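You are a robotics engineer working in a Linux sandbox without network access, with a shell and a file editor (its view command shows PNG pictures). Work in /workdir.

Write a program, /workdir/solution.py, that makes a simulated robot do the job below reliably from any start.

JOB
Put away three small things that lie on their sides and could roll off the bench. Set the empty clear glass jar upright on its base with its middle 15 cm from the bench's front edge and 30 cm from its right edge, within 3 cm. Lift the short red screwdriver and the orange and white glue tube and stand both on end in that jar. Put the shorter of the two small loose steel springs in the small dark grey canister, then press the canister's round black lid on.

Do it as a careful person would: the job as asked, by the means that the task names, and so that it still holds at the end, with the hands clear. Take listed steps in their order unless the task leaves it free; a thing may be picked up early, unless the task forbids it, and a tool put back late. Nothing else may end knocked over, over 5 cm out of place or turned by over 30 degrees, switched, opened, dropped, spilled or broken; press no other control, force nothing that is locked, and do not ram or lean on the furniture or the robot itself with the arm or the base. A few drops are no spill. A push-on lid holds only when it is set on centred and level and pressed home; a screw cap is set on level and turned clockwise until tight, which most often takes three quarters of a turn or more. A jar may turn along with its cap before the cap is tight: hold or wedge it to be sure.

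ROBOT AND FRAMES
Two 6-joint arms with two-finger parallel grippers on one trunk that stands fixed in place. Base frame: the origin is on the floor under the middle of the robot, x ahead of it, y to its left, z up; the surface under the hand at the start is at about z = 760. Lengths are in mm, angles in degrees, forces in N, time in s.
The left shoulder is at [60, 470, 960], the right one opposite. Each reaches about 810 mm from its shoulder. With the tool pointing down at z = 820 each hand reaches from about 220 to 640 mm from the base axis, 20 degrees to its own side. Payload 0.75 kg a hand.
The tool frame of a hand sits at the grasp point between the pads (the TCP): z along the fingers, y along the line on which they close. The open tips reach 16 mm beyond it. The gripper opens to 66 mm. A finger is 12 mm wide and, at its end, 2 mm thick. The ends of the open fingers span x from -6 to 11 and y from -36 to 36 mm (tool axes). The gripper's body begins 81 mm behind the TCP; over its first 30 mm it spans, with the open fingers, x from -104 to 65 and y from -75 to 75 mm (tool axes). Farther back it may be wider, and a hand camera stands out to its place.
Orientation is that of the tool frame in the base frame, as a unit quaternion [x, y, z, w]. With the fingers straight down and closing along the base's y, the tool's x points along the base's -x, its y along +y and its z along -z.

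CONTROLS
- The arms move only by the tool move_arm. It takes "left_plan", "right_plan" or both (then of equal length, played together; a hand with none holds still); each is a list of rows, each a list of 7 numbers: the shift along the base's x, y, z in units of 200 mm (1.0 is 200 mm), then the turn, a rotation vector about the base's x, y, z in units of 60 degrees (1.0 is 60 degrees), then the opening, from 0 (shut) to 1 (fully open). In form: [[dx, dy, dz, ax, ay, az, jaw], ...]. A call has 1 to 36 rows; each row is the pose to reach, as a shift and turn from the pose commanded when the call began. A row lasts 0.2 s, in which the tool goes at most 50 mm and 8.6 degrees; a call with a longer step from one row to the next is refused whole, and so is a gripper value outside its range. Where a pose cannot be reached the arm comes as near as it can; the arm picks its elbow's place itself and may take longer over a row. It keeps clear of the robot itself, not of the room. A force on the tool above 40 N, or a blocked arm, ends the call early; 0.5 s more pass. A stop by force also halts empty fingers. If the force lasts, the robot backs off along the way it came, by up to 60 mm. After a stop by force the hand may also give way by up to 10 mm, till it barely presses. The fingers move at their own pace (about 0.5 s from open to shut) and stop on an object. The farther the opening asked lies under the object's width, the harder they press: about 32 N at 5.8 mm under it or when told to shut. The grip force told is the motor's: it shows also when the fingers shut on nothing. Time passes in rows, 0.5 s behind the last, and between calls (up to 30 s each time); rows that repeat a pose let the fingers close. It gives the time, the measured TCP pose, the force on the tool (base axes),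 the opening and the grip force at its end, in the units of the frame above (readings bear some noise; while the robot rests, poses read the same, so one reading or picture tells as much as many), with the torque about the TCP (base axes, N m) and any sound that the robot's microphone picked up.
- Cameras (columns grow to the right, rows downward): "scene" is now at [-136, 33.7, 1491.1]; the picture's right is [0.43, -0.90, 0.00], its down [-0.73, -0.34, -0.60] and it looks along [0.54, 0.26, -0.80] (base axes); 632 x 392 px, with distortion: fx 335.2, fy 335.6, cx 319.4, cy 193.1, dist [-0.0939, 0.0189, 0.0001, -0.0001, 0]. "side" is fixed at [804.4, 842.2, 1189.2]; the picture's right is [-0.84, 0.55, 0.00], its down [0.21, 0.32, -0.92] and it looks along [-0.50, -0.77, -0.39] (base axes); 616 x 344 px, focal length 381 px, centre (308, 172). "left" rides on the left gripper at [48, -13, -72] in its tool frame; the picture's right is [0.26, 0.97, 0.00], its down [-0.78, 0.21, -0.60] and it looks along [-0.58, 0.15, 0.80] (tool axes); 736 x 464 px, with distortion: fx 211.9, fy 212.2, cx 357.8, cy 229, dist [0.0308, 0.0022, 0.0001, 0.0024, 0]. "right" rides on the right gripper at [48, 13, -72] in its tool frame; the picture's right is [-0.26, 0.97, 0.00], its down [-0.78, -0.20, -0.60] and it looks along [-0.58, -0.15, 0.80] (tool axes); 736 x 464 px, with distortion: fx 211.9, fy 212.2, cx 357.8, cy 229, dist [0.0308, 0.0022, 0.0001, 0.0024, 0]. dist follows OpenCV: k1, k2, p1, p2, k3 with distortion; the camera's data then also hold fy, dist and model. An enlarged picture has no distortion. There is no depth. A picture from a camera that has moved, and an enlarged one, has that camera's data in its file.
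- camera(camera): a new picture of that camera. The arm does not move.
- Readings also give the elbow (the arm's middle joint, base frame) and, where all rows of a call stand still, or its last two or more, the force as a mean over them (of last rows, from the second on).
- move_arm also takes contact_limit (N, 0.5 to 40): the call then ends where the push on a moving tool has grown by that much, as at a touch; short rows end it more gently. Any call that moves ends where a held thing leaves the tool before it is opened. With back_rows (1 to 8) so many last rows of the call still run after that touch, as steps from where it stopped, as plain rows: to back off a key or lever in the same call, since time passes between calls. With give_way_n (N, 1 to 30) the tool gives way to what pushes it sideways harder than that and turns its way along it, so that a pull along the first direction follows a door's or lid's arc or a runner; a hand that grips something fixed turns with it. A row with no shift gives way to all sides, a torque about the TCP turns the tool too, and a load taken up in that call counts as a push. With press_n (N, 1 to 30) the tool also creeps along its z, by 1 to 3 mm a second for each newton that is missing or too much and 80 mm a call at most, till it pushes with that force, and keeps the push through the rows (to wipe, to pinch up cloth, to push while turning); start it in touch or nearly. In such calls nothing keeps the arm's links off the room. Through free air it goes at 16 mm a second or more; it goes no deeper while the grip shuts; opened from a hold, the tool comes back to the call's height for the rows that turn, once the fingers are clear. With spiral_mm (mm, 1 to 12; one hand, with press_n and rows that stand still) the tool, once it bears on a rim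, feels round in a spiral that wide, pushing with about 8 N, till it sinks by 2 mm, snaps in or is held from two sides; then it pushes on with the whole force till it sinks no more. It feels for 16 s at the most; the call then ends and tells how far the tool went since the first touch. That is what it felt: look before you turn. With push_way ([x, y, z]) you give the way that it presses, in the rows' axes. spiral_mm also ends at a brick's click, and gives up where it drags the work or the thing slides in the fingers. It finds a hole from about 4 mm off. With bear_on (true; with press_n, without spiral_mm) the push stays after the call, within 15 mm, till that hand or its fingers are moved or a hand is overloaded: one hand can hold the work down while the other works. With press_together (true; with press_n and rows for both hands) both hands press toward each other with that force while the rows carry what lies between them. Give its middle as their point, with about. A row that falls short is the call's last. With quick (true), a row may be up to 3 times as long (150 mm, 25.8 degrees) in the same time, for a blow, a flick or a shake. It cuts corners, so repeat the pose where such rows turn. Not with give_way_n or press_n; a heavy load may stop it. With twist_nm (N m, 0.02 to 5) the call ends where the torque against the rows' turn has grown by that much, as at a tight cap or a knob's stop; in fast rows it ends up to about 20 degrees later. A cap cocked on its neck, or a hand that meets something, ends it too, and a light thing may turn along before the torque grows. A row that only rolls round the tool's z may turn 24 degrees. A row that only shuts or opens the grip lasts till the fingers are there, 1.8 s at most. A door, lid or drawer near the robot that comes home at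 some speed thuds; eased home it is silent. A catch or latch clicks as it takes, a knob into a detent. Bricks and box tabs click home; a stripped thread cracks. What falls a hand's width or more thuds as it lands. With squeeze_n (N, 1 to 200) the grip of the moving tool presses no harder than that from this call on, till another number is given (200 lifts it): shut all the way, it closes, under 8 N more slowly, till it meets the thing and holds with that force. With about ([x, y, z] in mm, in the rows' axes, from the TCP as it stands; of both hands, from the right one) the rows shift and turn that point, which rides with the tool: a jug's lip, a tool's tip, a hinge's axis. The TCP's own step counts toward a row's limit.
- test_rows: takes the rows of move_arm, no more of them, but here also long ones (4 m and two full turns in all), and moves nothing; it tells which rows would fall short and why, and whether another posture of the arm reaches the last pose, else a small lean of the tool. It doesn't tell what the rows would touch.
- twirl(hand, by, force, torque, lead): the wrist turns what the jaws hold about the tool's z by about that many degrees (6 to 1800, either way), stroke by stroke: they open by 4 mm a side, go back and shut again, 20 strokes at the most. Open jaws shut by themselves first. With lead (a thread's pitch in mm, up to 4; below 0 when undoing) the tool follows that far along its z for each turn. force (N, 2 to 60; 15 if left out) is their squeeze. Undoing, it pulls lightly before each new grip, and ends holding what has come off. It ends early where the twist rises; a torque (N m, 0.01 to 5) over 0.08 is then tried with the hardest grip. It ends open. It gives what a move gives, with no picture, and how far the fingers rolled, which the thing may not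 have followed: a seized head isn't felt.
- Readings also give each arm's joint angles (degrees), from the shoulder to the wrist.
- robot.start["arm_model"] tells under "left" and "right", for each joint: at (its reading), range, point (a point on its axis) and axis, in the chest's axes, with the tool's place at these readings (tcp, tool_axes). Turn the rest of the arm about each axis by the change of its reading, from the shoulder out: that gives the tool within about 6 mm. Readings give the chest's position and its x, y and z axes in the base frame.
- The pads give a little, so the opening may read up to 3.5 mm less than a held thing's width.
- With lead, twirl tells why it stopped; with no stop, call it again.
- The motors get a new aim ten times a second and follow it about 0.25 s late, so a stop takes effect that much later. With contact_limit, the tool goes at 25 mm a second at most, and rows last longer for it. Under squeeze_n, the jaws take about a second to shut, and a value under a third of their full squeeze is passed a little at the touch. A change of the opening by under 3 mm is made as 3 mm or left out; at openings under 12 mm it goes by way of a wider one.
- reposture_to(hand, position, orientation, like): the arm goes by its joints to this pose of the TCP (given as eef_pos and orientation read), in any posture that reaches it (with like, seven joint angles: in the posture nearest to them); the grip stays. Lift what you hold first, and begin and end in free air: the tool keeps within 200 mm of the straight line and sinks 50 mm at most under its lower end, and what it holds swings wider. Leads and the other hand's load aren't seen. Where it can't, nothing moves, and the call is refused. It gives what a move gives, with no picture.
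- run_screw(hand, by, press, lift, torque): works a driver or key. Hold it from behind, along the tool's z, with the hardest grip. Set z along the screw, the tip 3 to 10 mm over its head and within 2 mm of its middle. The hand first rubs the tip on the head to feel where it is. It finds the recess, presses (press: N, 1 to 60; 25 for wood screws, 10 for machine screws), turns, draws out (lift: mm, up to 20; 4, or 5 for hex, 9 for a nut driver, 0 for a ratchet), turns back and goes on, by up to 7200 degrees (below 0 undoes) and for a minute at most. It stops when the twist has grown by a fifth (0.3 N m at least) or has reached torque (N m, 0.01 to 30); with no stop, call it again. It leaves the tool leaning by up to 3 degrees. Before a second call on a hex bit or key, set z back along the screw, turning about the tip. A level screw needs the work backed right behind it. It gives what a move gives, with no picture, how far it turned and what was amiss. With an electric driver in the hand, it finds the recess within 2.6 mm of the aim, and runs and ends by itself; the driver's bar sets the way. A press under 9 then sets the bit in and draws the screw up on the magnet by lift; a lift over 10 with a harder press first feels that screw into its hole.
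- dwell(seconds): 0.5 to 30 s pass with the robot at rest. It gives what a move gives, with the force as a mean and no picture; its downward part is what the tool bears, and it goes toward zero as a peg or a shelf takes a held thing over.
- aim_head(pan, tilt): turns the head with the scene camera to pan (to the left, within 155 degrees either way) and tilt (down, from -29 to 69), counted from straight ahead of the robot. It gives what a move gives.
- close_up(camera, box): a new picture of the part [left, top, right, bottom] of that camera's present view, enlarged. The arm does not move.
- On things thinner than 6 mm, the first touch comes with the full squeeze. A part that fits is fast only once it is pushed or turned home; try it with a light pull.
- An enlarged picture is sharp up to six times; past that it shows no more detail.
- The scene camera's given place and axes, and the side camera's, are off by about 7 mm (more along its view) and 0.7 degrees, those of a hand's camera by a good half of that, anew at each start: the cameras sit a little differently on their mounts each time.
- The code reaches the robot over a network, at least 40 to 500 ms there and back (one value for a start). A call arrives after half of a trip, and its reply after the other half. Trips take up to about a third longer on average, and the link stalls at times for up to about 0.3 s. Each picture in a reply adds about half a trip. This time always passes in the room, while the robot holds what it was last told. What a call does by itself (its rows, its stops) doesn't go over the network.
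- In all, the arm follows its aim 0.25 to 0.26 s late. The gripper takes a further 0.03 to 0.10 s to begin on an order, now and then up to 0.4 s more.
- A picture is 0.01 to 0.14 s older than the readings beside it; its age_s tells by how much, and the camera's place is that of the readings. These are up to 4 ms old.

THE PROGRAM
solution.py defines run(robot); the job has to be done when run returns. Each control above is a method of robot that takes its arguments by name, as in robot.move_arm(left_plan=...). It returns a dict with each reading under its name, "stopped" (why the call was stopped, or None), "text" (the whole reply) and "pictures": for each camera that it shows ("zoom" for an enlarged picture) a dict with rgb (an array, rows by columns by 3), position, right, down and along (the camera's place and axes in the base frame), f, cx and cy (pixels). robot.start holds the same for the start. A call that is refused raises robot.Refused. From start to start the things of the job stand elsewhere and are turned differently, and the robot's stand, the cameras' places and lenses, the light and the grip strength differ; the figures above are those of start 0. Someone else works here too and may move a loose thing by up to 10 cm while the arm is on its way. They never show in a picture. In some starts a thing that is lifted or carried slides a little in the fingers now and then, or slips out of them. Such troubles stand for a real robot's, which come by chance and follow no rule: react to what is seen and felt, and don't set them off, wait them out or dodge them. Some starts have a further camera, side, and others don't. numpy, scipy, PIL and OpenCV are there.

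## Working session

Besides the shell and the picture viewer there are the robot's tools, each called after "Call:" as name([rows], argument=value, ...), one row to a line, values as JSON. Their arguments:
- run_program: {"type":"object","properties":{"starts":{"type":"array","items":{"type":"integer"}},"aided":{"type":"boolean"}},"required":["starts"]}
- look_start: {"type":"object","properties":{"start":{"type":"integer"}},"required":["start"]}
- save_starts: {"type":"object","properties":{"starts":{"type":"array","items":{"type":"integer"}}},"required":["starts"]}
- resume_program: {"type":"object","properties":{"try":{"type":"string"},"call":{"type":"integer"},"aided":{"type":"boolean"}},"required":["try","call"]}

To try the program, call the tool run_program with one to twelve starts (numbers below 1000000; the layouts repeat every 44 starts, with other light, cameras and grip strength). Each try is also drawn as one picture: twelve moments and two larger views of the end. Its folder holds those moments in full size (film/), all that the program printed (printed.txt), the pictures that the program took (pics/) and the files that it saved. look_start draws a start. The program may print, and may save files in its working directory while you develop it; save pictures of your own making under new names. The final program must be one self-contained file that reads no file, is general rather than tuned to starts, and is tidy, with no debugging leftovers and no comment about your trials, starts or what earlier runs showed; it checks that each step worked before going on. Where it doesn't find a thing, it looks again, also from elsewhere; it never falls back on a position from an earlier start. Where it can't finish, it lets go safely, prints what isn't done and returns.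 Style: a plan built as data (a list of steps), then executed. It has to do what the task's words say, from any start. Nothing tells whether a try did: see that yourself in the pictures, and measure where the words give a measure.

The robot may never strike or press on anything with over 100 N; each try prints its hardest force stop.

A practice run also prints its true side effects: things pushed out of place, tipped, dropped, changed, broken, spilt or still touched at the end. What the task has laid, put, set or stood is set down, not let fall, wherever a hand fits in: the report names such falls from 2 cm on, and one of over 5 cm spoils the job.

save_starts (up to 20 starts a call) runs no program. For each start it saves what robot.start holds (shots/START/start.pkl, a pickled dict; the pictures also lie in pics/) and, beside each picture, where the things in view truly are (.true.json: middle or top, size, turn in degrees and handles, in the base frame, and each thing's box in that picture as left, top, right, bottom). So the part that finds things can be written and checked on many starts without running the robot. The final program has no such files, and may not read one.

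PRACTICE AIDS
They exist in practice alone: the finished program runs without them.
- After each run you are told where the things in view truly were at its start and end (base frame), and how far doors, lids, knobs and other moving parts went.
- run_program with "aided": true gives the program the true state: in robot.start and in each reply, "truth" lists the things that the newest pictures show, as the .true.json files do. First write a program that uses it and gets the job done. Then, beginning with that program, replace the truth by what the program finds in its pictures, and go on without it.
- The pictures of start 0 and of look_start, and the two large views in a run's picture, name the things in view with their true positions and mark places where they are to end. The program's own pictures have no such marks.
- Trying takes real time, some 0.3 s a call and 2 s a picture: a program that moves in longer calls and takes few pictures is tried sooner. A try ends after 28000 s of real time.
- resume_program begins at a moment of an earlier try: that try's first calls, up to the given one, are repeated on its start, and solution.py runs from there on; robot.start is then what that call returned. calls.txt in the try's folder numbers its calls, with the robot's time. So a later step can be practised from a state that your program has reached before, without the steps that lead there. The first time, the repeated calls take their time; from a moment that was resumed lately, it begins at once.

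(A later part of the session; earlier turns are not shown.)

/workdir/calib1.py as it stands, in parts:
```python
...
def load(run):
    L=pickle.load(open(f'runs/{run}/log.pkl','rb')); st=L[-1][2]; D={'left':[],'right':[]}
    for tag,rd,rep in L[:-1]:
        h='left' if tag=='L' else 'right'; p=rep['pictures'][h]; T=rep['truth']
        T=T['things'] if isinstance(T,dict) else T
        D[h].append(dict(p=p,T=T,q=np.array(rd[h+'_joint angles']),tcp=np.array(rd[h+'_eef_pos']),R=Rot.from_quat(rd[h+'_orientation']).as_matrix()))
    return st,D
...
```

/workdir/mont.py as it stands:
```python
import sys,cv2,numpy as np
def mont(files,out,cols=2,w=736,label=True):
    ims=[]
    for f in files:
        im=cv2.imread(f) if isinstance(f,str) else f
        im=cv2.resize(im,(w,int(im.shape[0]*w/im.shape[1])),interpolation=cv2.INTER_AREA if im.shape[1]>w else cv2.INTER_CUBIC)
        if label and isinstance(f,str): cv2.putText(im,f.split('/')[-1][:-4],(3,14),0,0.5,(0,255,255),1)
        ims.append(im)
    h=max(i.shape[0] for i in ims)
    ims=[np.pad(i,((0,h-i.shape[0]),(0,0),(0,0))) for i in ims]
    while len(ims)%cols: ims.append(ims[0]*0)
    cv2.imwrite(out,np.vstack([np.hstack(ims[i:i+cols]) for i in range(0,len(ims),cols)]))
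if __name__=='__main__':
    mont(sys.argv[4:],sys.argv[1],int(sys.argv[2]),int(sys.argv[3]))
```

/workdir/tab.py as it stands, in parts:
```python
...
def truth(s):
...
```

View /workdir/v/m.png

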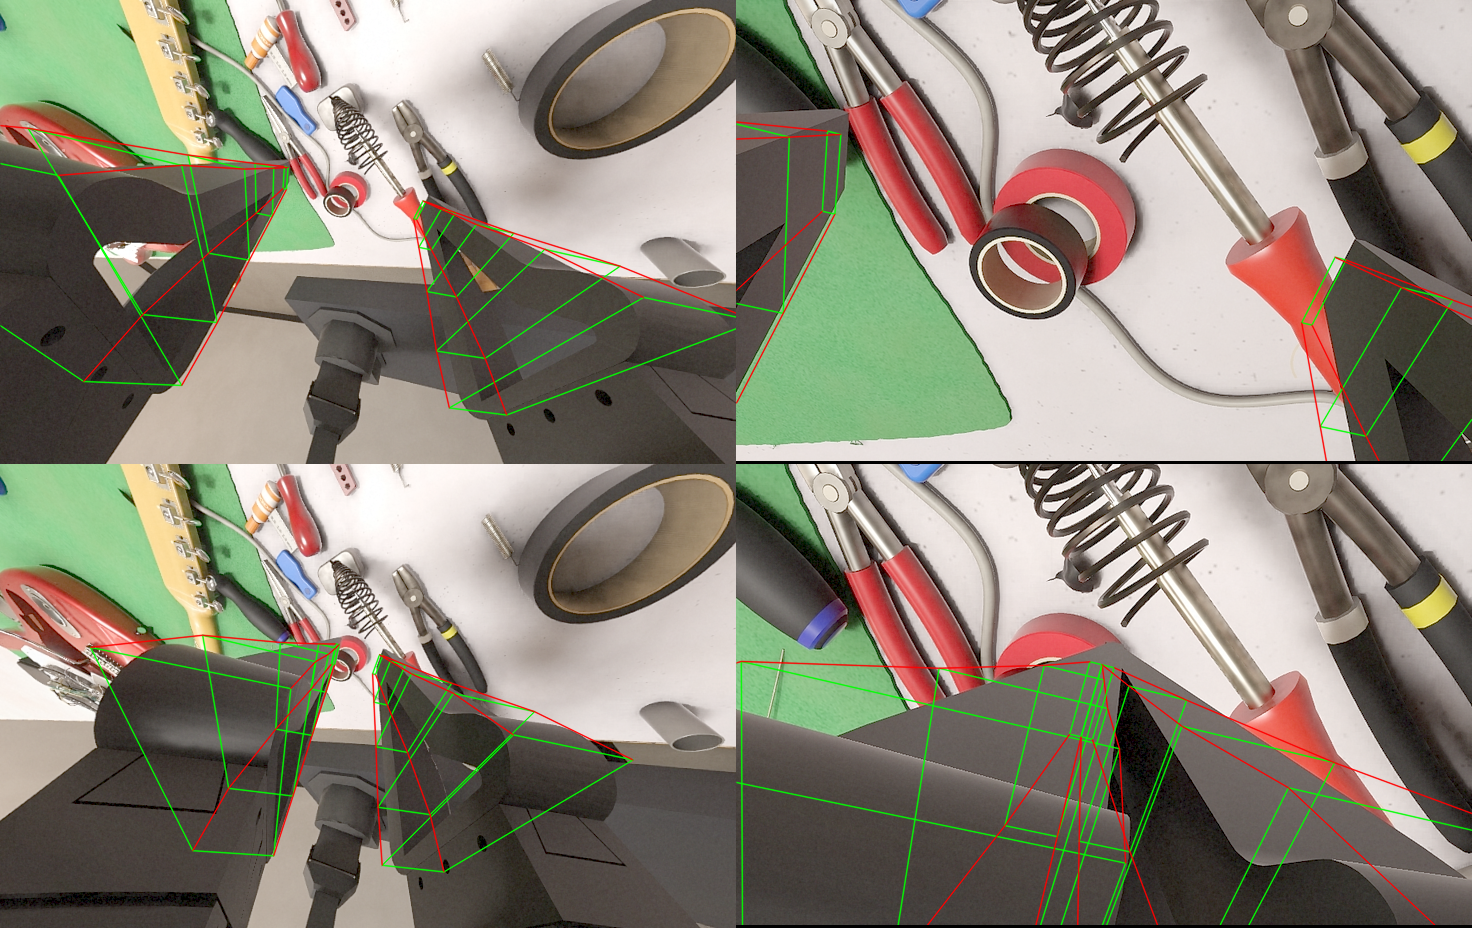

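```bash
cd /workdir; mkdir -p src; cat > src/a_core.py <<'E'
"""Put the screwdriver and the glue tube in the jar and the short spring in the canister.

The arms' readings are off by joint offsets, so the program first calibrates both arms and
the cameras against each other from pictures of the bench. All later poses are true poses in
the base frame (mm, radians unless a name says degrees), held as 4 x 4 matrices.
"""
import itertools

import cv2
import numpy as np
from scipy import ndimage, optimize
from scipy.spatial.transform import Rotation

TABLE = 760.0
UP = np.array([0.0, 0.0, 1.0])
OPEN = 66.0
TIP = 16.0
PAD_X = 2.0
# Cross sections of one finger: tool z, half width along x, inner and outer face along y.
FINGER = np.array([[16, 5.5, 0, 1.6], [0, 11, 1.4, 8], [-20, 18, 3.2, 17],
                   [-40, 26, 5, 25], [-55, 30, 6.3, 27], [-78, 30, 6.3, 27]])


class Trouble(Exception):
    """A step did not work out."""


# ---------------------------------------------------------------- geometry

def unit(v):
    v = np.asarray(v, float)
    return v / np.linalg.norm(v, axis=-1, keepdims=True)


def rot(vector):
    return cv2.Rodrigues(np.asarray(vector, float))[0]


def rotvec(matrix):
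    return Rotation.from_matrix(matrix[:3, :3]).as_rotvec()


def pose(rotation, position):
    matrix = np.eye(4)
    matrix[:3, :3], matrix[:3, 3] = rotation, position
    return matrix


def inverse(matrix):
    return pose(matrix[:3, :3].T, -matrix[:3, :3].T @ matrix[:3, 3])


def apply(matrix, points):
    return np.asarray(points, float) @ matrix[:3, :3].T + matrix[:3, 3]


def shifted(matrix, by):
    return pose(matrix[:3, :3], matrix[:3, 3] + by)


def difference(target, now):
    """Shift and turn (base axes) that lead from one pose to another."""
    return target[:3, 3] - now[:3, 3], rotvec(target[:3, :3] @ now[:3, :3].T)


def flat(degrees):
    """The level direction with this heading."""
    a = np.radians(degrees)
    return np.array([np.cos(a), np.sin(a), 0.0])


def heading_of(vector):
    return np.degrees(np.arctan2(vector[1], vector[0]))


def facing(heading, pitch=0.0, spin=0.0):
    """Tool axes: fingers down, swung forward by pitch along heading, spun about themselves."""
    return (rot(UP * np.radians(heading)) @ rot([0, -np.radians(pitch), 0])
            @ np.diag([-1.0, 1.0, -1.0]) @ rot(UP * np.radians(spin)))


def skew(v):
    return np.cross(np.eye(3), np.asarray(v)[..., None, :])


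def finger_points(gap, side):
    """Corners of one finger's cross sections in the tool frame."""
    return np.array([[PAD_X + sx * half, side * (gap / 2 + y), z]
                     for z, half, *faces in FINGER for sx in (-1, 1) for y in faces])


# ---------------------------------------------------------------- cameras

class View:
    """One picture with its camera model."""

    def __init__(self, picture, camera, joints=None):
        self.rgb = np.ascontiguousarray(picture['rgb'])
        self.camera, self.joints = camera, joints
        axes = np.array([picture['right'], picture['down'], picture['along']], float).T
        self.told = pose(Rotation.from_matrix(axes).as_matrix(), picture['position'])
        self.pose = self.told
        self.focal = np.array([picture['f'], picture.get('fy', picture['f'])], float)
        self.middle = np.array([picture['cx'], picture['cy']], float)
        dist = picture.get('dist')
        self.dist = np.zeros(5) if dist is None else np.array(dist, float)
        self.size = np.array(self.rgb.shape[1::-1])
        self.free = np.full(self.rgb.shape[:2], 255, np.uint8)

    @property
    def place(self):
        return self.pose[:3, 3]

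    def project(self, points):
        """Pixels of base-frame points; far outside the picture for those behind the camera."""
        q = (np.asarray(points, float) - self.place) @ self.pose[:3, :3]
        depth = np.maximum(q[..., 2], 1e-3)
        x, y = np.clip(q[..., 0] / depth, -4, 4), np.clip(q[..., 1] / depth, -4, 4)
        if self.dist.any():
            k1, k2, p1, p2, k3 = self.dist
            r2 = x * x + y * y
            gain = 1 + r2 * (k1 + r2 * (k2 + r2 * k3))
            x, y = (x * gain + 2 * p1 * x * y + p2 * (r2 + 2 * x * x),
                    y * gain + 2 * p2 * x * y + p1 * (r2 + 2 * y * y))
        return np.stack([x, y], -1) * self.focal + self.middle

    def sample(self, image, points, smooth=True):
        """Values of an image of this view at base-frame points (0 outside the picture)."""
        pixels = self.project(points).astype(np.float32)
        count = pixels.size // 2
        grid = np.zeros((-(-count // 1024) * 1024, 2), np.float32)
        grid[:count] = pixels.reshape(-1, 2)
        found = cv2.remap(image, grid.reshape(-1, 1024, 2), None,
                          cv2.INTER_LINEAR if smooth else cv2.INTER_NEAREST)
        tail = image.shape[2:]
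        return found.reshape((-1,) + tail)[:count].reshape(pixels.shape[:-1] + tail)

    def sees(self, points):
        return self.sample(self.free, points, smooth=False) > 0

    def hide(self, points, margin=0):
        """Mark the outline of a convex body as hiding what lies behind it."""
        hull = cv2.convexHull(np.int32(np.clip(self.project(points), -9000, 9000)))
        cv2.fillConvexPoly(self.free, hull, 0)
        if margin >= 1:
            cv2.polylines(self.free, [hull], True, 0, 2 * int(margin))


def plane_grid(x_range, y_range, z, step):
    """Points of a level grid; rows run along y, columns along x."""
    x, y = np.meshgrid(np.arange(*x_range, step), np.arange(*y_range, step))
    return np.stack([x, y, np.full_like(x, z)], -1).astype(float)


# ---------------------------------------------------------------- arms

class Arm:
    """Kinematics of one arm, with the calibrated difference between read and true pose."""
    JOINTS = [0, 1, 3, 4, 5, 6]

    def __init__(self, name, start):
        model = start['arm_model'][name]
        chest = pose(np.array(start['chest axes']).T, start['chest position'])
        pick = lambda key: np.array([model[key][j] for j in self.JOINTS], float)
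        self.name = name
        self.axes = unit(pick('axis')) @ chest[:3, :3].T
        self.points = apply(chest, pick('point'))
        self.zero, self.limits = np.radians(pick('at')), np.radians(pick('range'))
        tool_axes = Rotation.from_matrix(np.array(model['tool_axes']).T).as_matrix()
        self.tool = chest @ pose(tool_axes, model['tcp'])
        self.offsets = np.zeros(8)
        self.read(start)
        self.commanded, self.jaw = self.told, self.gap / OPEN
        self.lag = np.zeros(6)

    def read(self, reply):
        name = self.name
        self.joints = np.radians(reply[name + '_joint angles'])[self.JOINTS]
        self.told = pose(Rotation.from_quat(reply[name + '_orientation']).as_matrix(),
                         reply[name + '_eef_pos'])
        self.gap = reply[name + '_finger_gap']
        self.force = np.array(reply[name + '_contact_force'])

    def chain(self, joints):
        """Joint axes, points on them and the tool pose."""
        turn, shift = np.eye(3), np.zeros(3)
        axes, points = np.empty((6, 3)), np.empty((6, 3))
        for j, angle in enumerate(joints - self.zero):
            axes[j], points[j] = turn @ self.axes[j], turn @ self.points[j] + shift
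            turn = turn @ rot(self.axes[j] * angle)
            shift = points[j] - turn @ self.points[j]
        return axes, points, pose(turn, shift) @ self.tool

    def error_terms(self, joints):
        """Joint errors per calibration number: six offsets, sag of shoulder and elbow."""
        axes, points, tool = self.chain(joints)
        hand = apply(tool, [0, 0, -130])
        terms = np.c_[np.eye(6), np.zeros((6, 2))]
        for k, j in enumerate((1, 2)):
            terms[j, 6 + k] = axes[j] @ np.cross(hand - points[j], -UP) / 300
        return terms

    def correction(self, joints):
        """The rigid motion that takes read poses to true ones in this posture."""
        true = joints + self.error_terms(joints) @ self.offsets
        return self.chain(true)[2] @ inverse(self.chain(joints)[2])

    @property
    def pose(self):
        return self.correction(self.joints) @ self.told

    def solve(self, target, seed):
        """Joint angles near the seed that give this read pose, or None."""
        joints = np.array(seed, float)
        for _ in range(40):
            axes, points, tool = self.chain(joints)
            shift, turn = difference(target, tool)
            if np.linalg.norm(shift) < 0.02 and np.linalg.norm(turn) < 2e-4:
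                return joints
            jacobian = np.r_[np.cross(axes, tool[:3, 3] - points).T, 200 * axes.T]
            step = np.linalg.solve(jacobian.T @ jacobian + 4 * np.eye(6),
                                   jacobian.T @ np.r_[shift, 200 * turn])
            joints += step * min(1.0, 0.5 / np.abs(step).max())
        return None

    def posture(self, target, margin=3.0):
        """Read joint angles for a true pose (elbow up, wrist bent down), or None."""
        wrist = apply(target, [0, 0, -200]) - self.points[0]
        seed = np.radians([0, 20, 75, 0, 85, 0])
        now = self.chain(seed)[1][4] - self.points[0]
        seed[0] += self.axes[0, 2] * np.radians(heading_of(wrist) - heading_of(now))
        axes, _, tool = self.chain(seed)
        seed[5] += axes[5] @ rotvec(target[:3, :3] @ tool[:3, :3].T)
        joints = self.solve(target, seed)
        if joints is None:
            return None
        joints -= self.error_terms(joints) @ self.offsets
        joints = (joints + np.pi) % (2 * np.pi) - np.pi
        return joints if self.room(joints) > margin and joints[4] > 0.15 else None

    def room(self, joints):
        """Degrees to the nearest joint limit; a stretched elbow counts as one."""
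        spare = np.degrees(np.minimum(joints - self.limits[:, 0], self.limits[:, 1] - joints))
        spare[2] -= 14
        return spare.min()
E
cat > src/b_robot.py <<'E'


class Body:
    """Moves the arms to true poses and takes calibrated pictures."""

    def __init__(self, robot):
        self.robot = robot
        self.arms = {name: Arm(name, robot.start) for name in ('left', 'right')}
        self.mounts = {name: np.zeros(6) for name in ('left', 'right', 'scene')}
        self.wide = {name: View(robot.start['pictures'][name], name) for name in self.mounts}
        self.reply = robot.start

    def call(self, control, **arguments):
        self.reply = getattr(self.robot, control)(**arguments)
        for arm in self.arms.values():
            arm.read(self.reply)
        return self.reply

    # ---- pictures

    def locate(self, view):
        """Give a view its calibrated camera pose."""
        mount = self.mounts[view.camera]
        view.pose = view.told @ pose(rot(mount[:3]), mount[3:])
        if view.joints is not None:
            view.pose = self.arms[view.camera].correction(view.joints) @ view.pose
        return view

    def finish(self, picture, camera):
        arm = self.arms.get(camera)
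        view = self.locate(View(picture, camera, arm.joints.copy() if arm else None))
        if arm:
            for side in (-1, 1):
                points = finger_points(arm.gap, side)
                view.hide(apply(arm.pose, points[points[:, 2] > -60]), view.focal[0] * 0.02)
        return view

    def look(self, camera):
        picture = self.robot.camera(camera=camera)['pictures'][camera]
        self.wide[camera] = self.finish(picture, camera)
        return self.wide[camera]

    def eye(self, camera, tool=None):
        """The camera's present true pose, without taking a picture."""
        view = self.wide[camera]
        if camera in self.arms:
            view.pose = (self.arms[camera].pose if tool is None else tool) @ self.on_hand[camera]
        return view

    # ---- motion

    def play(self, arm, poses, jaw=None, **options):
        """Run commanded poses as rows; returns why the call stopped, or None."""
        arm.jaw = arm.jaw if jaw is None else jaw
        for first in range(0, len(poses), 36):
            part = poses[first:first + 36]
            rows = []
            for target in part:
                shift, turn = difference(target, arm.commanded)
                rows.append([*map(float, shift / 200), *map(float, np.degrees(turn) / 60),
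                             float(arm.jaw)])
            reply = self.call('move_arm', **{arm.name + '_plan': rows}, **options)
            arm.commanded = part[-1]
            if reply['stopped']:
                arm.commanded = arm.told
                return reply['stopped']
        return None

    def route(self, arm, targets, stride):
        """Commanded poses along straight lines through true poses."""
        poses, now, joints = [], arm.commanded, arm.joints
        for target in targets:
            goal = arm.posture(target, margin=0)
            if goal is None:
                raise Trouble(f'the {arm.name} hand cannot reach {target[:3, 3].round()}')
            end = inverse(arm.correction(goal)) @ target
            shift = end[:3, 3] - now[:3, 3]
            sweep = sum(np.linalg.norm(difference(arm.chain(joints + (goal - joints) * b)[2],
                                                  arm.chain(joints + (goal - joints) * a)[2])[1])
                        for a, b in zip(np.arange(6) / 6, np.arange(1, 7) / 6))
            count = int(np.ceil(max(np.linalg.norm(shift) / stride, np.degrees(sweep) / 6.5, 1)))
            first = now[:3, :3] @ arm.chain(joints)[2][:3, :3].T
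            last = end[:3, :3] @ arm.chain(goal)[2][:3, :3].T
            for share in np.arange(1, count + 1) / count:
                trim = rot((1 - share) * rotvec(first) + share * rotvec(last))
                turn = trim @ arm.chain(joints + (goal - joints) * share)[2][:3, :3]
                poses.append(pose(turn, now[:3, 3] + shift * share))
            now, joints = end, goal
        return poses

    def go(self, arm, *targets, jaw=None, stride=40.0, **options):
        poses = self.route(arm, targets, stride)
        return self.play(arm, poses + poses[-1:], jaw, **options)
E
cat > src/c_calib.py <<'E'


# ---------------------------------------------------------------- calibration

def landmarks(view, step=0.9):
    """Corner-like spots of a view, described as seen from straight above the bench."""
    height = view.place[2] - TABLE
    coarse = plane_grid((190, 800), (-260, 760), TABLE + 10, 10.0)
    seen = coarse[view.sees(coarse)
                  & (np.linalg.norm(coarse - view.place, axis=-1) < 2.4 * height)]
    if len(seen) < 20:
        return np.zeros((0, 3)), np.zeros((0, 3)), np.zeros((0, 128), np.float32)
    low, high = seen.min(0), seen.max(0) + 10
    grid = plane_grid((low[0], high[0]), (low[1], high[1]), TABLE + 10, step)
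    grey = np.uint8(255 * (cv2.cvtColor(view.rgb, cv2.COLOR_RGB2GRAY) / 255) ** 0.6)
    top = view.sample(grey, grid)
    usable = view.sees(grid) & (np.linalg.norm(grid - view.place, axis=-1) < 2.4 * height)
    sift = cv2.SIFT_create(contrastThreshold=0.02)
    spots = {}
    for spot in sift.detect(top, cv2.erode(np.uint8(usable), np.ones((9, 9), np.uint8))):
        if spot.size < 22:
            spot.angle = 0
            spots[round(spot.pt[0]), round(spot.pt[1]), round(spot.size)] = spot
    spots, looks = sift.compute(top, sorted(spots.values(), key=lambda s: -s.response)[:1500])
    if looks is None:
        return np.zeros((0, 3)), np.zeros((0, 3)), np.zeros((0, 128), np.float32)
    points = grid[0, 0] + step * np.array([[*spot.pt, 0] for spot in spots])
    return (points, unit(points - view.place) @ view.pose[:3, :3],
            np.sqrt(looks / looks.sum(1, keepdims=True)))


def link_landmarks(found):
    """Lists of (view, landmark) that show the same spot."""
    parent = {}

    def root(key):
        while parent.setdefault(key, key) != key:
            key = parent[key]
        return key

    for (i, a), (j, b) in itertools.combinations(enumerate(found), 2):
        if min(len(a[0]), len(b[0])) < 20:
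            continue
        near = np.abs(a[0][:, None, :2] - b[0][None, :, :2]).max(-1) < 90
        alike = np.where(near, a[2] @ b[2].T, 0)
        rows, best = np.arange(len(alike)), alike.argmax(1)
        first, mutual = alike[rows, best], alike.argmax(0)[best] == rows
        alike[rows, best] = 0
        good = mutual & (first > 0.93) & (1 - first < 0.55 * (1 - alike.max(1)))
        rows, best = rows[good], best[good]
        if len(rows) < 12:
            continue
        u, v = a[1][rows], b[1][best]
        _, fits = cv2.findEssentialMat(u[:, :2] / u[:, 2:], v[:, :2] / v[:, 2:], np.eye(3),
                                       cv2.RANSAC, 0.999, 0.003)
        if fits is not None and fits.sum() >= 11:
            for x, y in zip(rows[fits.ravel() > 0], best[fits.ravel() > 0]):
                parent[root((i, x))] = root((j, y))
    tracks = {}
    for key in list(parent):
        tracks.setdefault(root(key), []).append(key)
    return [t for t in tracks.values() if len(t) == len({i for i, _ in t}) >= 3]


def adjust(body, views, found):
    """Fit joint offsets, camera mounts and landmark places to all pictures at once.

    Returns the landmarks that fit and how many of them each view shows.
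    """
    tracks = link_landmarks(found)
    if len(tracks) < 50:
        return np.zeros((0, 3)), np.zeros(len(views), int)
    which = np.array([i for track in tracks for i, _ in track])
    spot = np.array([k for k, track in enumerate(tracks) for _ in track])
    rays = np.array([found[i][1][x] for track in tracks for i, x in track])
    places = np.array([np.mean([found[i][0][x] for i, x in track], 0) for track in tracks])
    firsts = np.flatnonzero(np.diff(spot, prepend=-1))
    slot = {'left': 0, 'right': 14, 'scene': 20}
    spread = np.r_[np.tile(np.r_[[0.03, 0.02, 0.02, 0.05, 0.05, 0.05], [0.01] * 2,
                                 [0.006] * 3, [3.5] * 3], 2), [0.012] * 3, [8.0] * 3]
    noise = np.array([0.4 / min(view.focal[0], 500) for view in views])[which]
    noise = noise * np.array([0.6 if view.camera == 'scene' else 1 for view in views])[which]
    numbers = np.zeros(34)
    for turn in range(30):
        for name, at in slot.items():
            body.mounts[name] = numbers[at + 8:at + 14].copy()
            if name in body.arms:
                body.arms[name].offsets = numbers[at:at + 8].copy()
        effect = np.zeros((len(views), 6, 34))
        for i, view in enumerate(views):
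            body.locate(view)
            at = slot[view.camera]
            effect[i, :3, at + 8:at + 11] = effect[i, 3:, at + 11:at + 14] = view.pose[:3, :3]
            if view.joints is not None:
                arm = body.arms[view.camera]
                terms = arm.error_terms(view.joints)
                axes, points, _ = arm.chain(view.joints + terms @ arm.offsets)
                effect[i, :, at:at + 8] = np.r_[axes.T, np.cross(axes, view.place - points).T] @ terms
        poses = np.array([view.pose for view in views])[which]
        sight = places[spot] - poses[:, :3, 3]
        length = np.linalg.norm(sight, axis=1)
        sight /= length[:, None]
        seen = np.einsum('nij,nj->ni', poses[:, :3, :3], rays)
        miss = np.linalg.norm(sight - seen, axis=1)
        scale = np.maximum(noise, 0.06 * 0.75 ** turn)
        weight = 1 / np.hypot(scale, miss)
        by_place = (np.eye(3) - sight[:, :, None] * sight[:, None]) * (weight / length)[:, None, None]
        by_number = np.concatenate([skew(seen) * weight[:, None, None], -by_place], 2) @ effect[which]
        residual = (sight - seen) * weight[:, None]
        own = np.linalg.inv(np.add.reduceat(by_place @ by_place, firsts) + 1e-7 * np.eye(3))
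        cross = np.add.reduceat(by_place @ by_number, firsts)
        pull = np.add.reduceat(by_place @ residual[:, :, None], firsts)
        rows, mixed = by_number.reshape(-1, 34), cross.reshape(-1, 34)
        normal = rows.T @ rows - mixed.T @ (own @ cross).reshape(-1, 34) + np.diag(spread ** -2)
        slope = rows.T @ residual.ravel() - mixed.T @ (own @ pull).ravel() + numbers / spread ** 2
        step = -np.linalg.solve(normal, slope)
        numbers += step
        places -= np.clip((own @ (pull + cross @ step[:, None]))[:, :, 0], -40, 40)
    fits = miss < 2.5 * noise
    sure = np.add.reduceat(fits.astype(int), firsts) >= 3
    body.debug = (numbers, np.linalg.inv(normal), np.median(miss / noise))
    return places[sure], np.bincount(which[fits & sure[spot]], minlength=len(views))
E
cat > exp1.py <<'E'

import pickle,time
PARK={'left':pose(facing(0),[330,500,1060]),'right':pose(facing(20),[300,-380,1060])}
SURVEY={'left':[(480,470,990,0,-10,0),(570,400,950,-100,5,0),(540,330,960,80,20,0),(430,330,1000,-20,25,70),(520,260,970,-130,20,-90),
                (400,200,990,60,-20,20),(300,130,960,-60,20,-50),(400,60,940,-140,15,90),(330,40,970,10,30,0),(380,130,930,-40,0,-90)],
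        'right':[(300,-120,960,60,0,60),(380,-60,930,130,25,0),(300,40,970,-10,25,-30),(430,60,990,50,35,90),(260,-30,930,150,20,150),(420,-110,980,20,-10,-90),(340,100,1000,100,30,-40),(250,-90,1010,-30,30,0)]}
def run(robot):
    body=Body(robot); L,R=body.arms['left'],body.arms['right']; log=[]
    t=time.time()
    def rec(a): log.append((a.name,a.commanded.copy(),a.told.copy(),a.joints.copy(),a.force.copy()))
    for a in (R,L): body.go(a,PARK[a.name],jaw=1); rec(a)
    body.call('aim_head',pan=15,tilt=50)
    views=[]; sc=body.look('scene')
    for c in ([420,0,760],[500,380,760]):
        u,v=sc.project(c); w=170
        views.append(body.finish(robot.close_up(camera='scene',box=[int(u-w/2),int(v-w*.31),int(u+w/2),int(v+w*.31)])['pictures']['zoom'],'scene'))
    for a in (L,R):
        for x,y,z,h,p,s in SURVEY[a.name]:
            T=pose(facing(h,p,s),[x,y,z]); q=a.posture(T)
            if q is None: print('skip',a.name,x,y,z); continue
            st=body.go(a,T); rec(a); views.append(body.look(a.name))
            if st: print(st)
        body.go(a,PARK[a.name]); rec(a)
    print('moves',time.time()-t); t=time.time()
    found=[landmarks(v) for v in views]; print('feat',time.time()-t); t=time.time()
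    X,n=adjust(body,views,found); print('ba',time.time()-t,n,body.debug[2])
    rng=np.random.default_rng(0); c=np.array([380,60,900.]); log2=len(log)
    body.go(L,pose(facing(-50),c)); rec(L)
    for i in range(40):
        d=rng.normal(size=3)*rng.choice([1,3,10]); w=rng.normal(size=3)*0.01
        T=pose(rot(w)@L.commanded[:3,:3],L.commanded[:3,3]+d); body.play(L,[T,T]); rec(L)
    pickle.dump((robot.start,views,log,log2),open('log.pkl','wb'))
E
cat src/a_core.py src/b_robot.py src/c_calib.py exp1.py > solution.py
python3 - <<'E'
import pickle,numpy as np
exec(open('/workdir/solution.py').read())
np.set_printoptions(precision=1,suppress=True)
st=pickle.load(open('/workdir/shots/7/start.pkl','rb'))
for n in SURVEY:
    a=Arm(n,st)
    print(np.degrees(a.posture(PARK[n])))
    for x,y,z,h,p,s in SURVEY[n]:
        q=a.posture(pose(facing(h,p,s),[x,y,z])); print(n,x,y,None if q is None else np.degrees(q))
E
```

```text
[ -6.4 -16.5 107.5  -0.   89.1  -6.4]
left 480 470 [-0.  19.6 77.3 -0.  93.2 -0.1]
left 570 400 [  5.9  33.9  61.2   5.   85.3 -94.6]
left 540 330 [ 23.9  33.1  63.  -19.4  89.  105. ]
left 430 330 [ 20.9  -6.9 113.2  -0.6  48.7 -68.8]
left 520 260 [ 17.4  37.   54.2  18.5  96.5 -21.8]
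left 400 200 [29.4 14.9 86.  20.4 80.  65.6]
left 300 130 [ 53.7   1.8 109.7   2.9  48.6  42.2]
left 400 60 None
left 330 40 [ 69.   26.   75.6 -30.6  74.4  86.3]
left 380 130 [46.7 24.3 81.1  0.  74.6 96.7]
[ 20.6 -19.4 110.    0.   89.5   0.5]
right 300 -120 [55.6 14.8 89.7  0.  75.5 55.5]
right 380 -60 [ 42.7  33.9  68.7  25.6  77.5 -93. ]
right 300 40 [ 73.3  43.   44.7 -24.8  89.3  52.9]
right 430 60 [56.2 38.3 52.7 -4.3 54.3 97.5]
right 260 -30 [57.4 27.8 77.6 20.6 76.4 52.1]
right 420 -110 [ 43.5  41.2  43.    4.1 105.  -65.9]
right 340 100 [ 57.8  48.2  30.8  20.   78.6 -82.4]
right 250 -90 [ 76.4  17.3  81.5 -28.6  90.4 108.5]
```

Call:
run_program(starts=[3,7], aided=true)

```text
start 3: the program crashed; ended at 150 s after 83 calls; force stops 0; side effects: none; picture: runs/009_start3/film.png
truly, at the start (base frame, mm): glass jar middle [424.0, -38.0, 792.0], turned 104.0 degrees; workbench end top [300.0, 0.0, 760.0], turned -90.0 degrees; short screwdriver middle [582.0, 403.0, 770.0], turned -99.0 degrees; glue tube middle [585.0, 439.0, 767.0], turned 23.0 degrees; short spring middle [586.0, 304.0, 764.0], turned -69.0 degrees; canister middle [277.0, 23.0, 784.0], turned 60.0 degrees; soldering iron middle [409.0, 295.0, 837.0], turned 28.0 degrees; canister lid middle [320.0, -110.0, 763.0], turned -90.0 degrees; lid middle [542.0, -59.0, 824.0], turned -155.0 degrees; handle rest middle [289.0, 230.0, 808.0], turned -152.0 degrees; flux jar middle [542.0, -59.0, 794.0], turned -155.0 degrees; drilling block middle [566.0, 31.0, 802.0], turned -152.0 degrees; cloth tape middle [479.0, 146.0, 784.0], turned -90.0 degrees; slip-joint pliers middle [405.0, 272.0, 768.0], turned -155.0 degrees; slip-joint pliers handle middle [395.0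, 246.0, 768.0], turned to 0.0 degrees (shut 0.0, open 28.0); insulating tape middle [393.0, 408.0, 786.0], turned -90.0 degrees
truly, at the end (base frame, mm): glass jar middle [424.0, -38.0, 792.0], turned 104.0 degrees; workbench end top [300.0, 0.0, 760.0], turned -90.0 degrees; short screwdriver middle [582.0, 403.0, 770.0], turned -99.0 degrees; glue tube middle [585.0, 439.0, 767.0], turned 23.0 degrees; short spring middle [586.0, 304.0, 764.0], turned -69.0 degrees; canister middle [277.0, 23.0, 784.0], turned 60.0 degrees; cloth tape middle [479.0, 146.0, 784.0], turned -90.0 degrees; drilling block middle [566.0, 31.0, 802.0], turned -152.0 degrees; lid middle [542.0, -59.0, 824.0], turned -155.0 degrees; flux jar middle [542.0, -59.0, 794.0], turned -155.0 degrees; long spring middle [506.0, 217.0, 764.0], turned -55.0 degrees; canister lid middle [320.0, -110.0, 763.0], turned -90.0 degrees; slip-joint pliers handle middle [395.0, 246.0, 768.0], turned to 0.0 degrees (shut 0.0, open 28.0); handle rest middle [289.0, 230.0, 808.0], turned -152.0 degrees; soldering iron middle [409.0, 295.0, 837.0], turned 28.0 degrees; slip-joint pliers middle [405.0, 272.0, 768.0], turned -155.0 degrees
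truly, parts that move: slip-joint pliers handle turns from 0 (shut) to 28 (open) degrees: 0 at the start, 0 to 0 on the way, 0 at the end; long-nose pliers handle turns from 0 (shut) to 28 (open) degrees: -0 at the start, -0 to -0 on the way, -0 at the end; sixth tuner key turns from 0 (shut) to 360 (open) degrees: -0 at the start, -0 to -0 on the way, -0 at the end; fifth tuner key turns from 0 (shut) to 360 (open) degrees: -0 at the start, -0 to -0 on the way, -0 at the end; fourth tuner key turns from 0 (shut) to 360 (open) degrees: -0 at the start, -0 to -0 on the way, -0 at the end; third tuner key turns from 0 (shut) to 360 (open) degrees: -0 at the start, -0 to -0 on the way, -0 at the end; second tuner key turns from 0 (shut) to 360 (open) degrees: -0 at the start, -0 to -0 on the way, -0 at the end; first tuner key turns from 0 (shut) to 360 (open) degrees: -0 at the start, -0 to -0 on the way, -0 at the end
skip left 400 60 940
moves 42.782819986343384
feat 3.72361421585083
ba 2.7865383625030518 [ 2 38  2  5 18 18  8 43  6 12 20  0  0  3 16  0  0 12  0] 0.5358309717889199
Traceback (most recent call last):
  File "solution.py", line 492, in run
    pickle.dump((robot.start,views,log,log2),open('log.pkl','wb'))
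    ~~~~~~~~~~~^^^^^^^^^^^^^^^^^^^^^^^^^^^^^^^^^^^^^^^^^^^^^^^^^^^
_pickle.PicklingError: Can't pickle <class '<run_path>.View'>: import of module '<run_path>' failed

start 7: the program crashed; ended at 124 s after 83 calls; force stops 0; side effects: none; picture: runs/009_start7/film.png
truly, at the start (base frame, mm): glass jar middle [441.0, -4.0, 792.0], turned 172.0 degrees; workbench end top [300.0, 50.0, 760.0], turned -90.0 degrees; short screwdriver middle [582.0, 453.0, 770.0], turned -99.0 degrees; glue tube middle [585.0, 489.0, 767.0], turned 23.0 degrees; short spring middle [586.0, 354.0, 764.0], turned -69.0 degrees; canister middle [294.0, 136.0, 784.0], turned 121.0 degrees; soldering iron middle [409.0, 345.0, 837.0], turned 28.0 degrees; handle rest middle [289.0, 280.0, 808.0], turned -152.0 degrees; insulating tape middle [393.0, 458.0, 786.0], turned -90.0 degrees; slip-joint pliers middle [405.0, 322.0, 768.0], turned -155.0 degrees; slip-joint pliers handle middle [395.0, 296.0, 768.0], turned to 0.0 degrees (shut 0.0, open 28.0); insulating tape middle [402.0, 445.0, 768.0], turned -90.0 degrees; tape scrap middle [447.0, 432.0, 766.0], turned -90.0 degrees; iron stand middle [494.0, 405.0, 807.0], turned -165.0 degrees; long-nose pliers handle middle [449.0, 498.0, 766.0], turned to -0.0 degrees (shut 0.0, open 28.0); cloth tape middle [479.0, 196.0, 784.0], turned -90.0 degrees
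truly, at the end (base frame, mm): glass jar middle [441.0, -4.0, 792.0], turned 172.0 degrees; workbench end top [300.0, 50.0, 760.0], turned -90.0 degrees; short screwdriver middle [582.0, 453.0, 770.0], turned -99.0 degrees; glue tube middle [585.0, 489.0, 767.0], turned 23.0 degrees; short spring middle [586.0, 354.0, 764.0], turned -69.0 degrees; canister middle [294.0, 136.0, 784.0], turned 121.0 degrees; lid middle [542.0, -9.0, 824.0], turned -155.0 degrees; flux jar middle [542.0, -9.0, 794.0], turned -155.0 degrees; drilling block middle [566.0, 81.0, 802.0], turned -152.0 degrees; canister lid middle [320.0, -60.0, 763.0], turned -90.0 degrees; cloth tape middle [479.0, 196.0, 784.0], turned -90.0 degrees; long spring middle [506.0, 267.0, 764.0], turned -55.0 degrees; slip-joint pliers handle middle [395.0, 296.0, 768.0], turned to 0.0 degrees (shut 0.0, open 28.0); handle rest middle [289.0, 280.0, 808.0], turned -152.0 degrees; soldering iron middle [409.0, 345.0, 837.0], turned 28.0 degrees; slip-joint pliers middle [405.0, 322.0, 768.0], turned -155.0 degrees
truly, parts that move: slip-joint pliers handle turns from 0 (shut) to 28 (open) degrees: 0 at the start, 0 to 0 on the way, 0 at the end; long-nose pliers handle turns from 0 (shut) to 28 (open) degrees: -0 at the start, -0 to -0 on the way, -0 at the end; sixth tuner key turns from 0 (shut) to 360 (open) degrees: -0 at the start, -0 to -0 on the way, -0 at the end; fifth tuner key turns from 0 (shut) to 360 (open) degrees: -0 at the start, -0 to -0 on the way, -0 at the end; first tuner key turns from 0 (shut) to 360 (open) degrees: -0 at the start, -0 to -0 on the way, -0 at the end; second tuner key turns from 0 (shut) to 360 (open) degrees: -0 at the start, -0 to -0 on the way, -0 at the end
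skip left 400 60 940
moves 38.63530254364014
feat 3.3226513862609863
ba 2.681990385055542 [ 6 43  8 10 24 18 23 47 14 31 27  0  0 15 23 20  0 18 18] 0.48111888176976836
Traceback (most recent call last):
  File "solution.py", line 492, in run
    pickle.dump((robot.start,views,log,log2),open('log.pkl','wb'))
    ~~~~~~~~~~~^^^^^^^^^^^^^^^^^^^^^^^^^^^^^^^^^^^^^^^^^^^^^^^^^^^
_pickle.PicklingError: Can't pickle <class '<run_path>.View'>: import of module '<run_path>' failed
```

```bash
cd /workdir; cat > devwrap.py <<'E'

import pickle as _pk, traceback as _tb, time as _time
class _Rec:
    def __init__(s,r): s._r=r; s.start=r.start; s.Refused=r.Refused; s._log=[]; s.truth={}; s._see(r.start)
    def _see(s,rep):
        for t in rep.get('truth') or []: s.truth[t['name']]=t
    def __getattr__(s,n):
        def f(**k):
            rep=getattr(s._r,n)(**k); s._see(rep)
            s._log.append((n,k,{a:b for a,b in rep.items() if a!='text'})); return rep
        return f
_run=run
def run(robot):
    r=_Rec(robot); t=_time.time()
    try: _run(r)
    finally:
        for n,k,rep in r._log:
            for c,p in list(rep.get('pictures',{}).items()):
                rep['pictures']={c:{**p,'rgb':cv2.imencode('.png',p['rgb'])[1]}}
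        _pk.dump((robot.start,r._log),open('log.pkl','wb')); print('real s',round(_time.time()-t))
E
cat > off.py <<'E'
import pickle,glob,json,sys,time,cv2,numpy as np
from mont import mont
np.set_printoptions(precision=1,suppress=True,linewidth=200)
for f in sorted(glob.glob('/workdir/src/*.py')): exec(compile(open(f).read(),f,'exec'))
def loadlog(run):
    st,log=pickle.load(open(glob.glob(f'/workdir/runs/{run}*/log.pkl')[0] if not run.endswith('/') else run+'log.pkl','rb'))
    for n,k,rep in log:
        for p in rep.get('pictures',{}).values(): p['rgb']=cv2.imdecode(p['rgb'],1)
    return st,log
class Fake:
    def __init__(s,st): s.start=st
def oldviews(run,start):
    st=pickle.load(open(f'shots/{start}/start.pkl','rb')); body=Body(Fake(st)); views=[]
    for f in sorted(glob.glob(f'runs/{run}/pics/*.json')):
        n=f.split('/')[-1][:-5]; c=n[4:]
        if n.startswith('000') or c=='scene': continue
        p=json.load(open(f)); p['rgb']=cv2.imread(f[:-4]+'png')[...,::-1]
        if c=='zoom': views.append(body.finish(p,'scene')); continue
        a=body.arms[c]; a.read(st); M=inverse(a.told)@View(st['pictures'][c],c).told
        T=View(p,c).told@inverse(M); a.joints=a.posture(T,-20); a.told=T; a.gap=66
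        views.append(body.finish(p,c))
    return body,views
E
cat > t1.py <<'E'
from off import *
body,views=oldviews('009_start7',7)
ims=[]
for v in views[:18]:
    P,r,d=landmarks(v); im=v.rgb[...,::-1].copy(); im[v.free==0]//=2; im[v.free==0,0]=90
    for u in v.project(P): cv2.circle(im,tuple(np.int32(u)),2,(0,255,255),-1)
    cv2.putText(im,str(len(P)),(10,450),0,1.2,(255,255,255),2); ims.append(im)
mont(ims[:16],'v/m.png',4,380)
E
python3 t1.py
```

```text
(no output)
```

View /workdir/v/m.png

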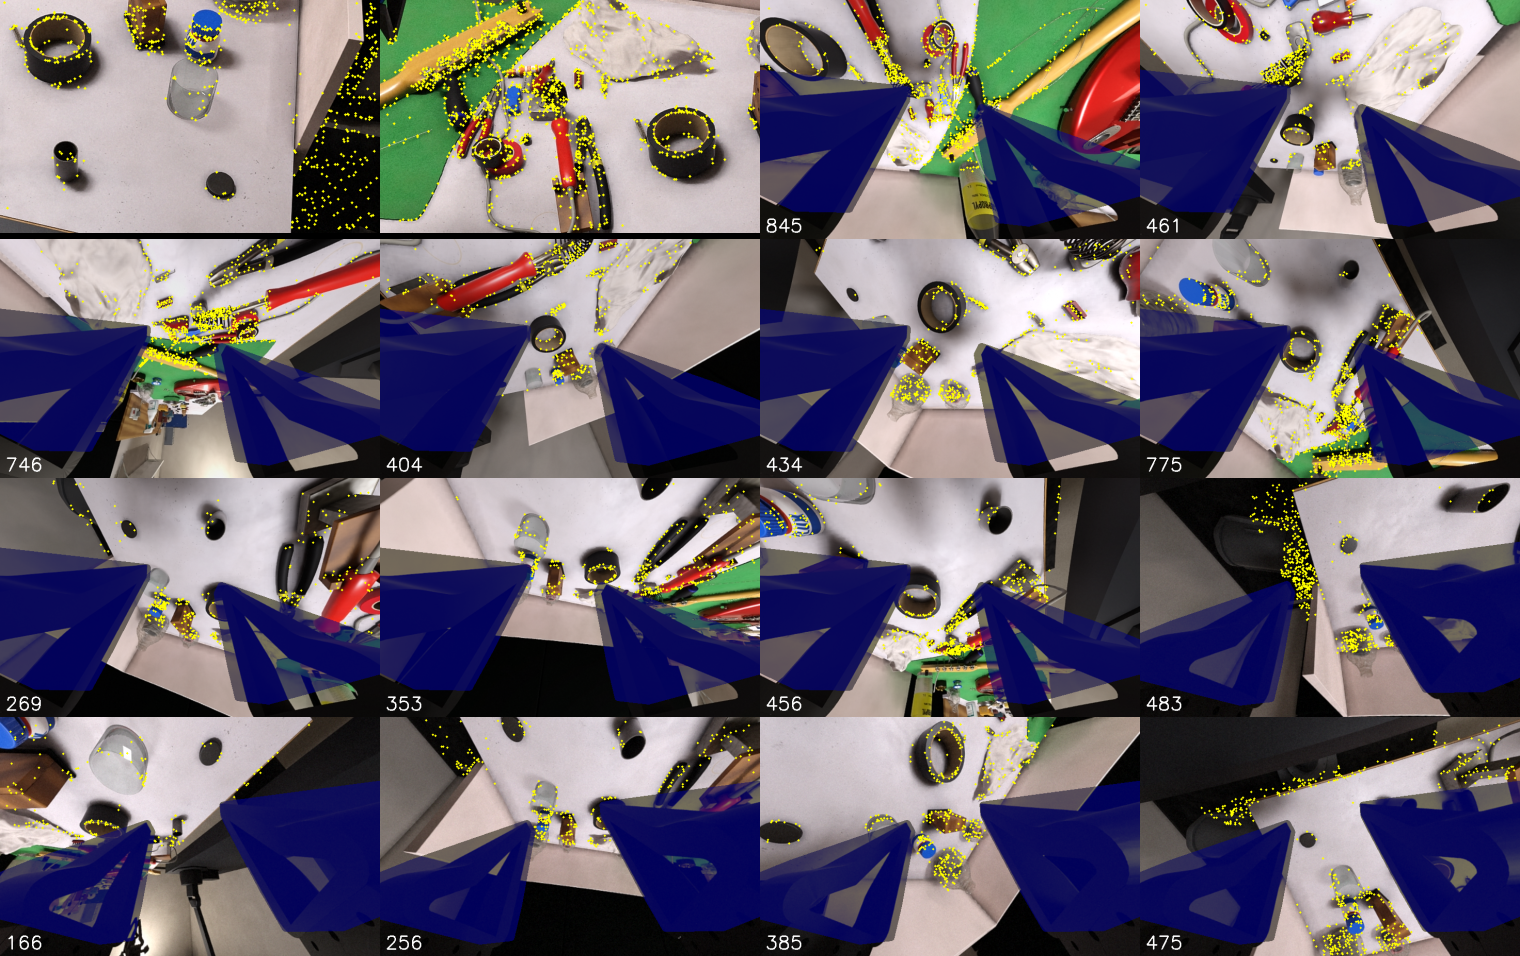

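```bash
cd /workdir; cat > exp1.py <<'E'

import time
PARK={'left':pose(facing(0),[330,500,1060]),'right':pose(facing(20),[300,-380,1060])}
# station (tcp), then orientations
SURVEY={'left':[((400,470,1080),[(0,0,0),(90,10,0),(-80,15,10)]),((520,400,1010),[(-100,5,0),(0,25,70),(70,20,0),(-10,-5,0)]),((400,300,1090),[(-30,15,-70),(60,20,0),(-110,20,-40)]),
                ((470,200,1030),[(-120,20,-90),(-30,25,60),(30,15,-40)]),((330,160,1060),[(-50,0,0),(-130,25,-90),(20,25,20)]),((380,70,980),[(-50,15,-90),(-50,15,70)])],
        'right':[((290,-130,1070),[(50,0,0),(120,20,60),(-10,20,-20)]),((410,-70,1020),[(50,15,90),(120,25,0),(-10,15,0),(50,10,-80)]),((320,0,1060),[(60,15,0),(130,30,70),(0,30,-50)]),
                 ((420,90,1050),[(60,40,0),(100,35,-40),(20,35,60)]),((300,60,970),[(70,20,0),(70,20,90),(60,20,-80)]),((330,-60,950),[(40,-10,0),(60,0,-70)])]}
def run(robot):
    body=Body(robot); L,R=body.arms['left'],body.arms['right']
    for a in (R,L): body.go(a,PARK[a.name],jaw=1)
    body.call('aim_head',pan=15,tilt=50)
    sc=body.look('scene')
    for c in ([420,0,760],[500,380,760]):
        u,v=sc.project(c); w=170
        robot.close_up(camera='scene',box=[int(u-w/2),int(v-w*.31),int(u+w/2),int(v+w*.31)])
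    for a in (L,R):
        for c,oo in SURVEY[a.name]:
          for o in oo:
            T=pose(facing(*o),c); q=a.posture(T)
            if q is None: print('skip',a.name,c,o); continue
            st=body.go(a,T); body.look(a.name)
            if st: print(st)
        robot.close_up(camera=a.name,box=[260,130,460,256])
        body.go(a,PARK[a.name])
    rng=np.random.default_rng(0); c=np.array([380,60,900.]); log=[]
    body.go(L,pose(facing(-50),c))
    for i in range(40):
        d=rng.normal(size=3)*rng.choice([1,3,10]); w=rng.normal(size=3)*0.01
        T=pose(rot(w)@L.commanded[:3,:3],L.commanded[:3,3]+d); body.play(L,[T,T]); log.append((L.commanded,L.told,L.joints,L.force))
    _pk.dump(log,open('fr.pkl','wb'))
E
cat src/*.py exp1.py devwrap.py > solution.py
python3 - <<'E'
import pickle,numpy as np
exec(open('/workdir/solution.py').read())
st=pickle.load(open('/workdir/shots/7/start.pkl','rb'))
for n in SURVEY:
    a=Arm(n,st)
    for c,oo in SURVEY[n]:
      for o in oo:
        q=a.posture(pose(facing(*o),c))
        if q is None: print(n,c,o)
E
```

```text
right (420, 90, 1050) (100, 35, -40)
right (420, 90, 1050) (20, 35, 60)
```

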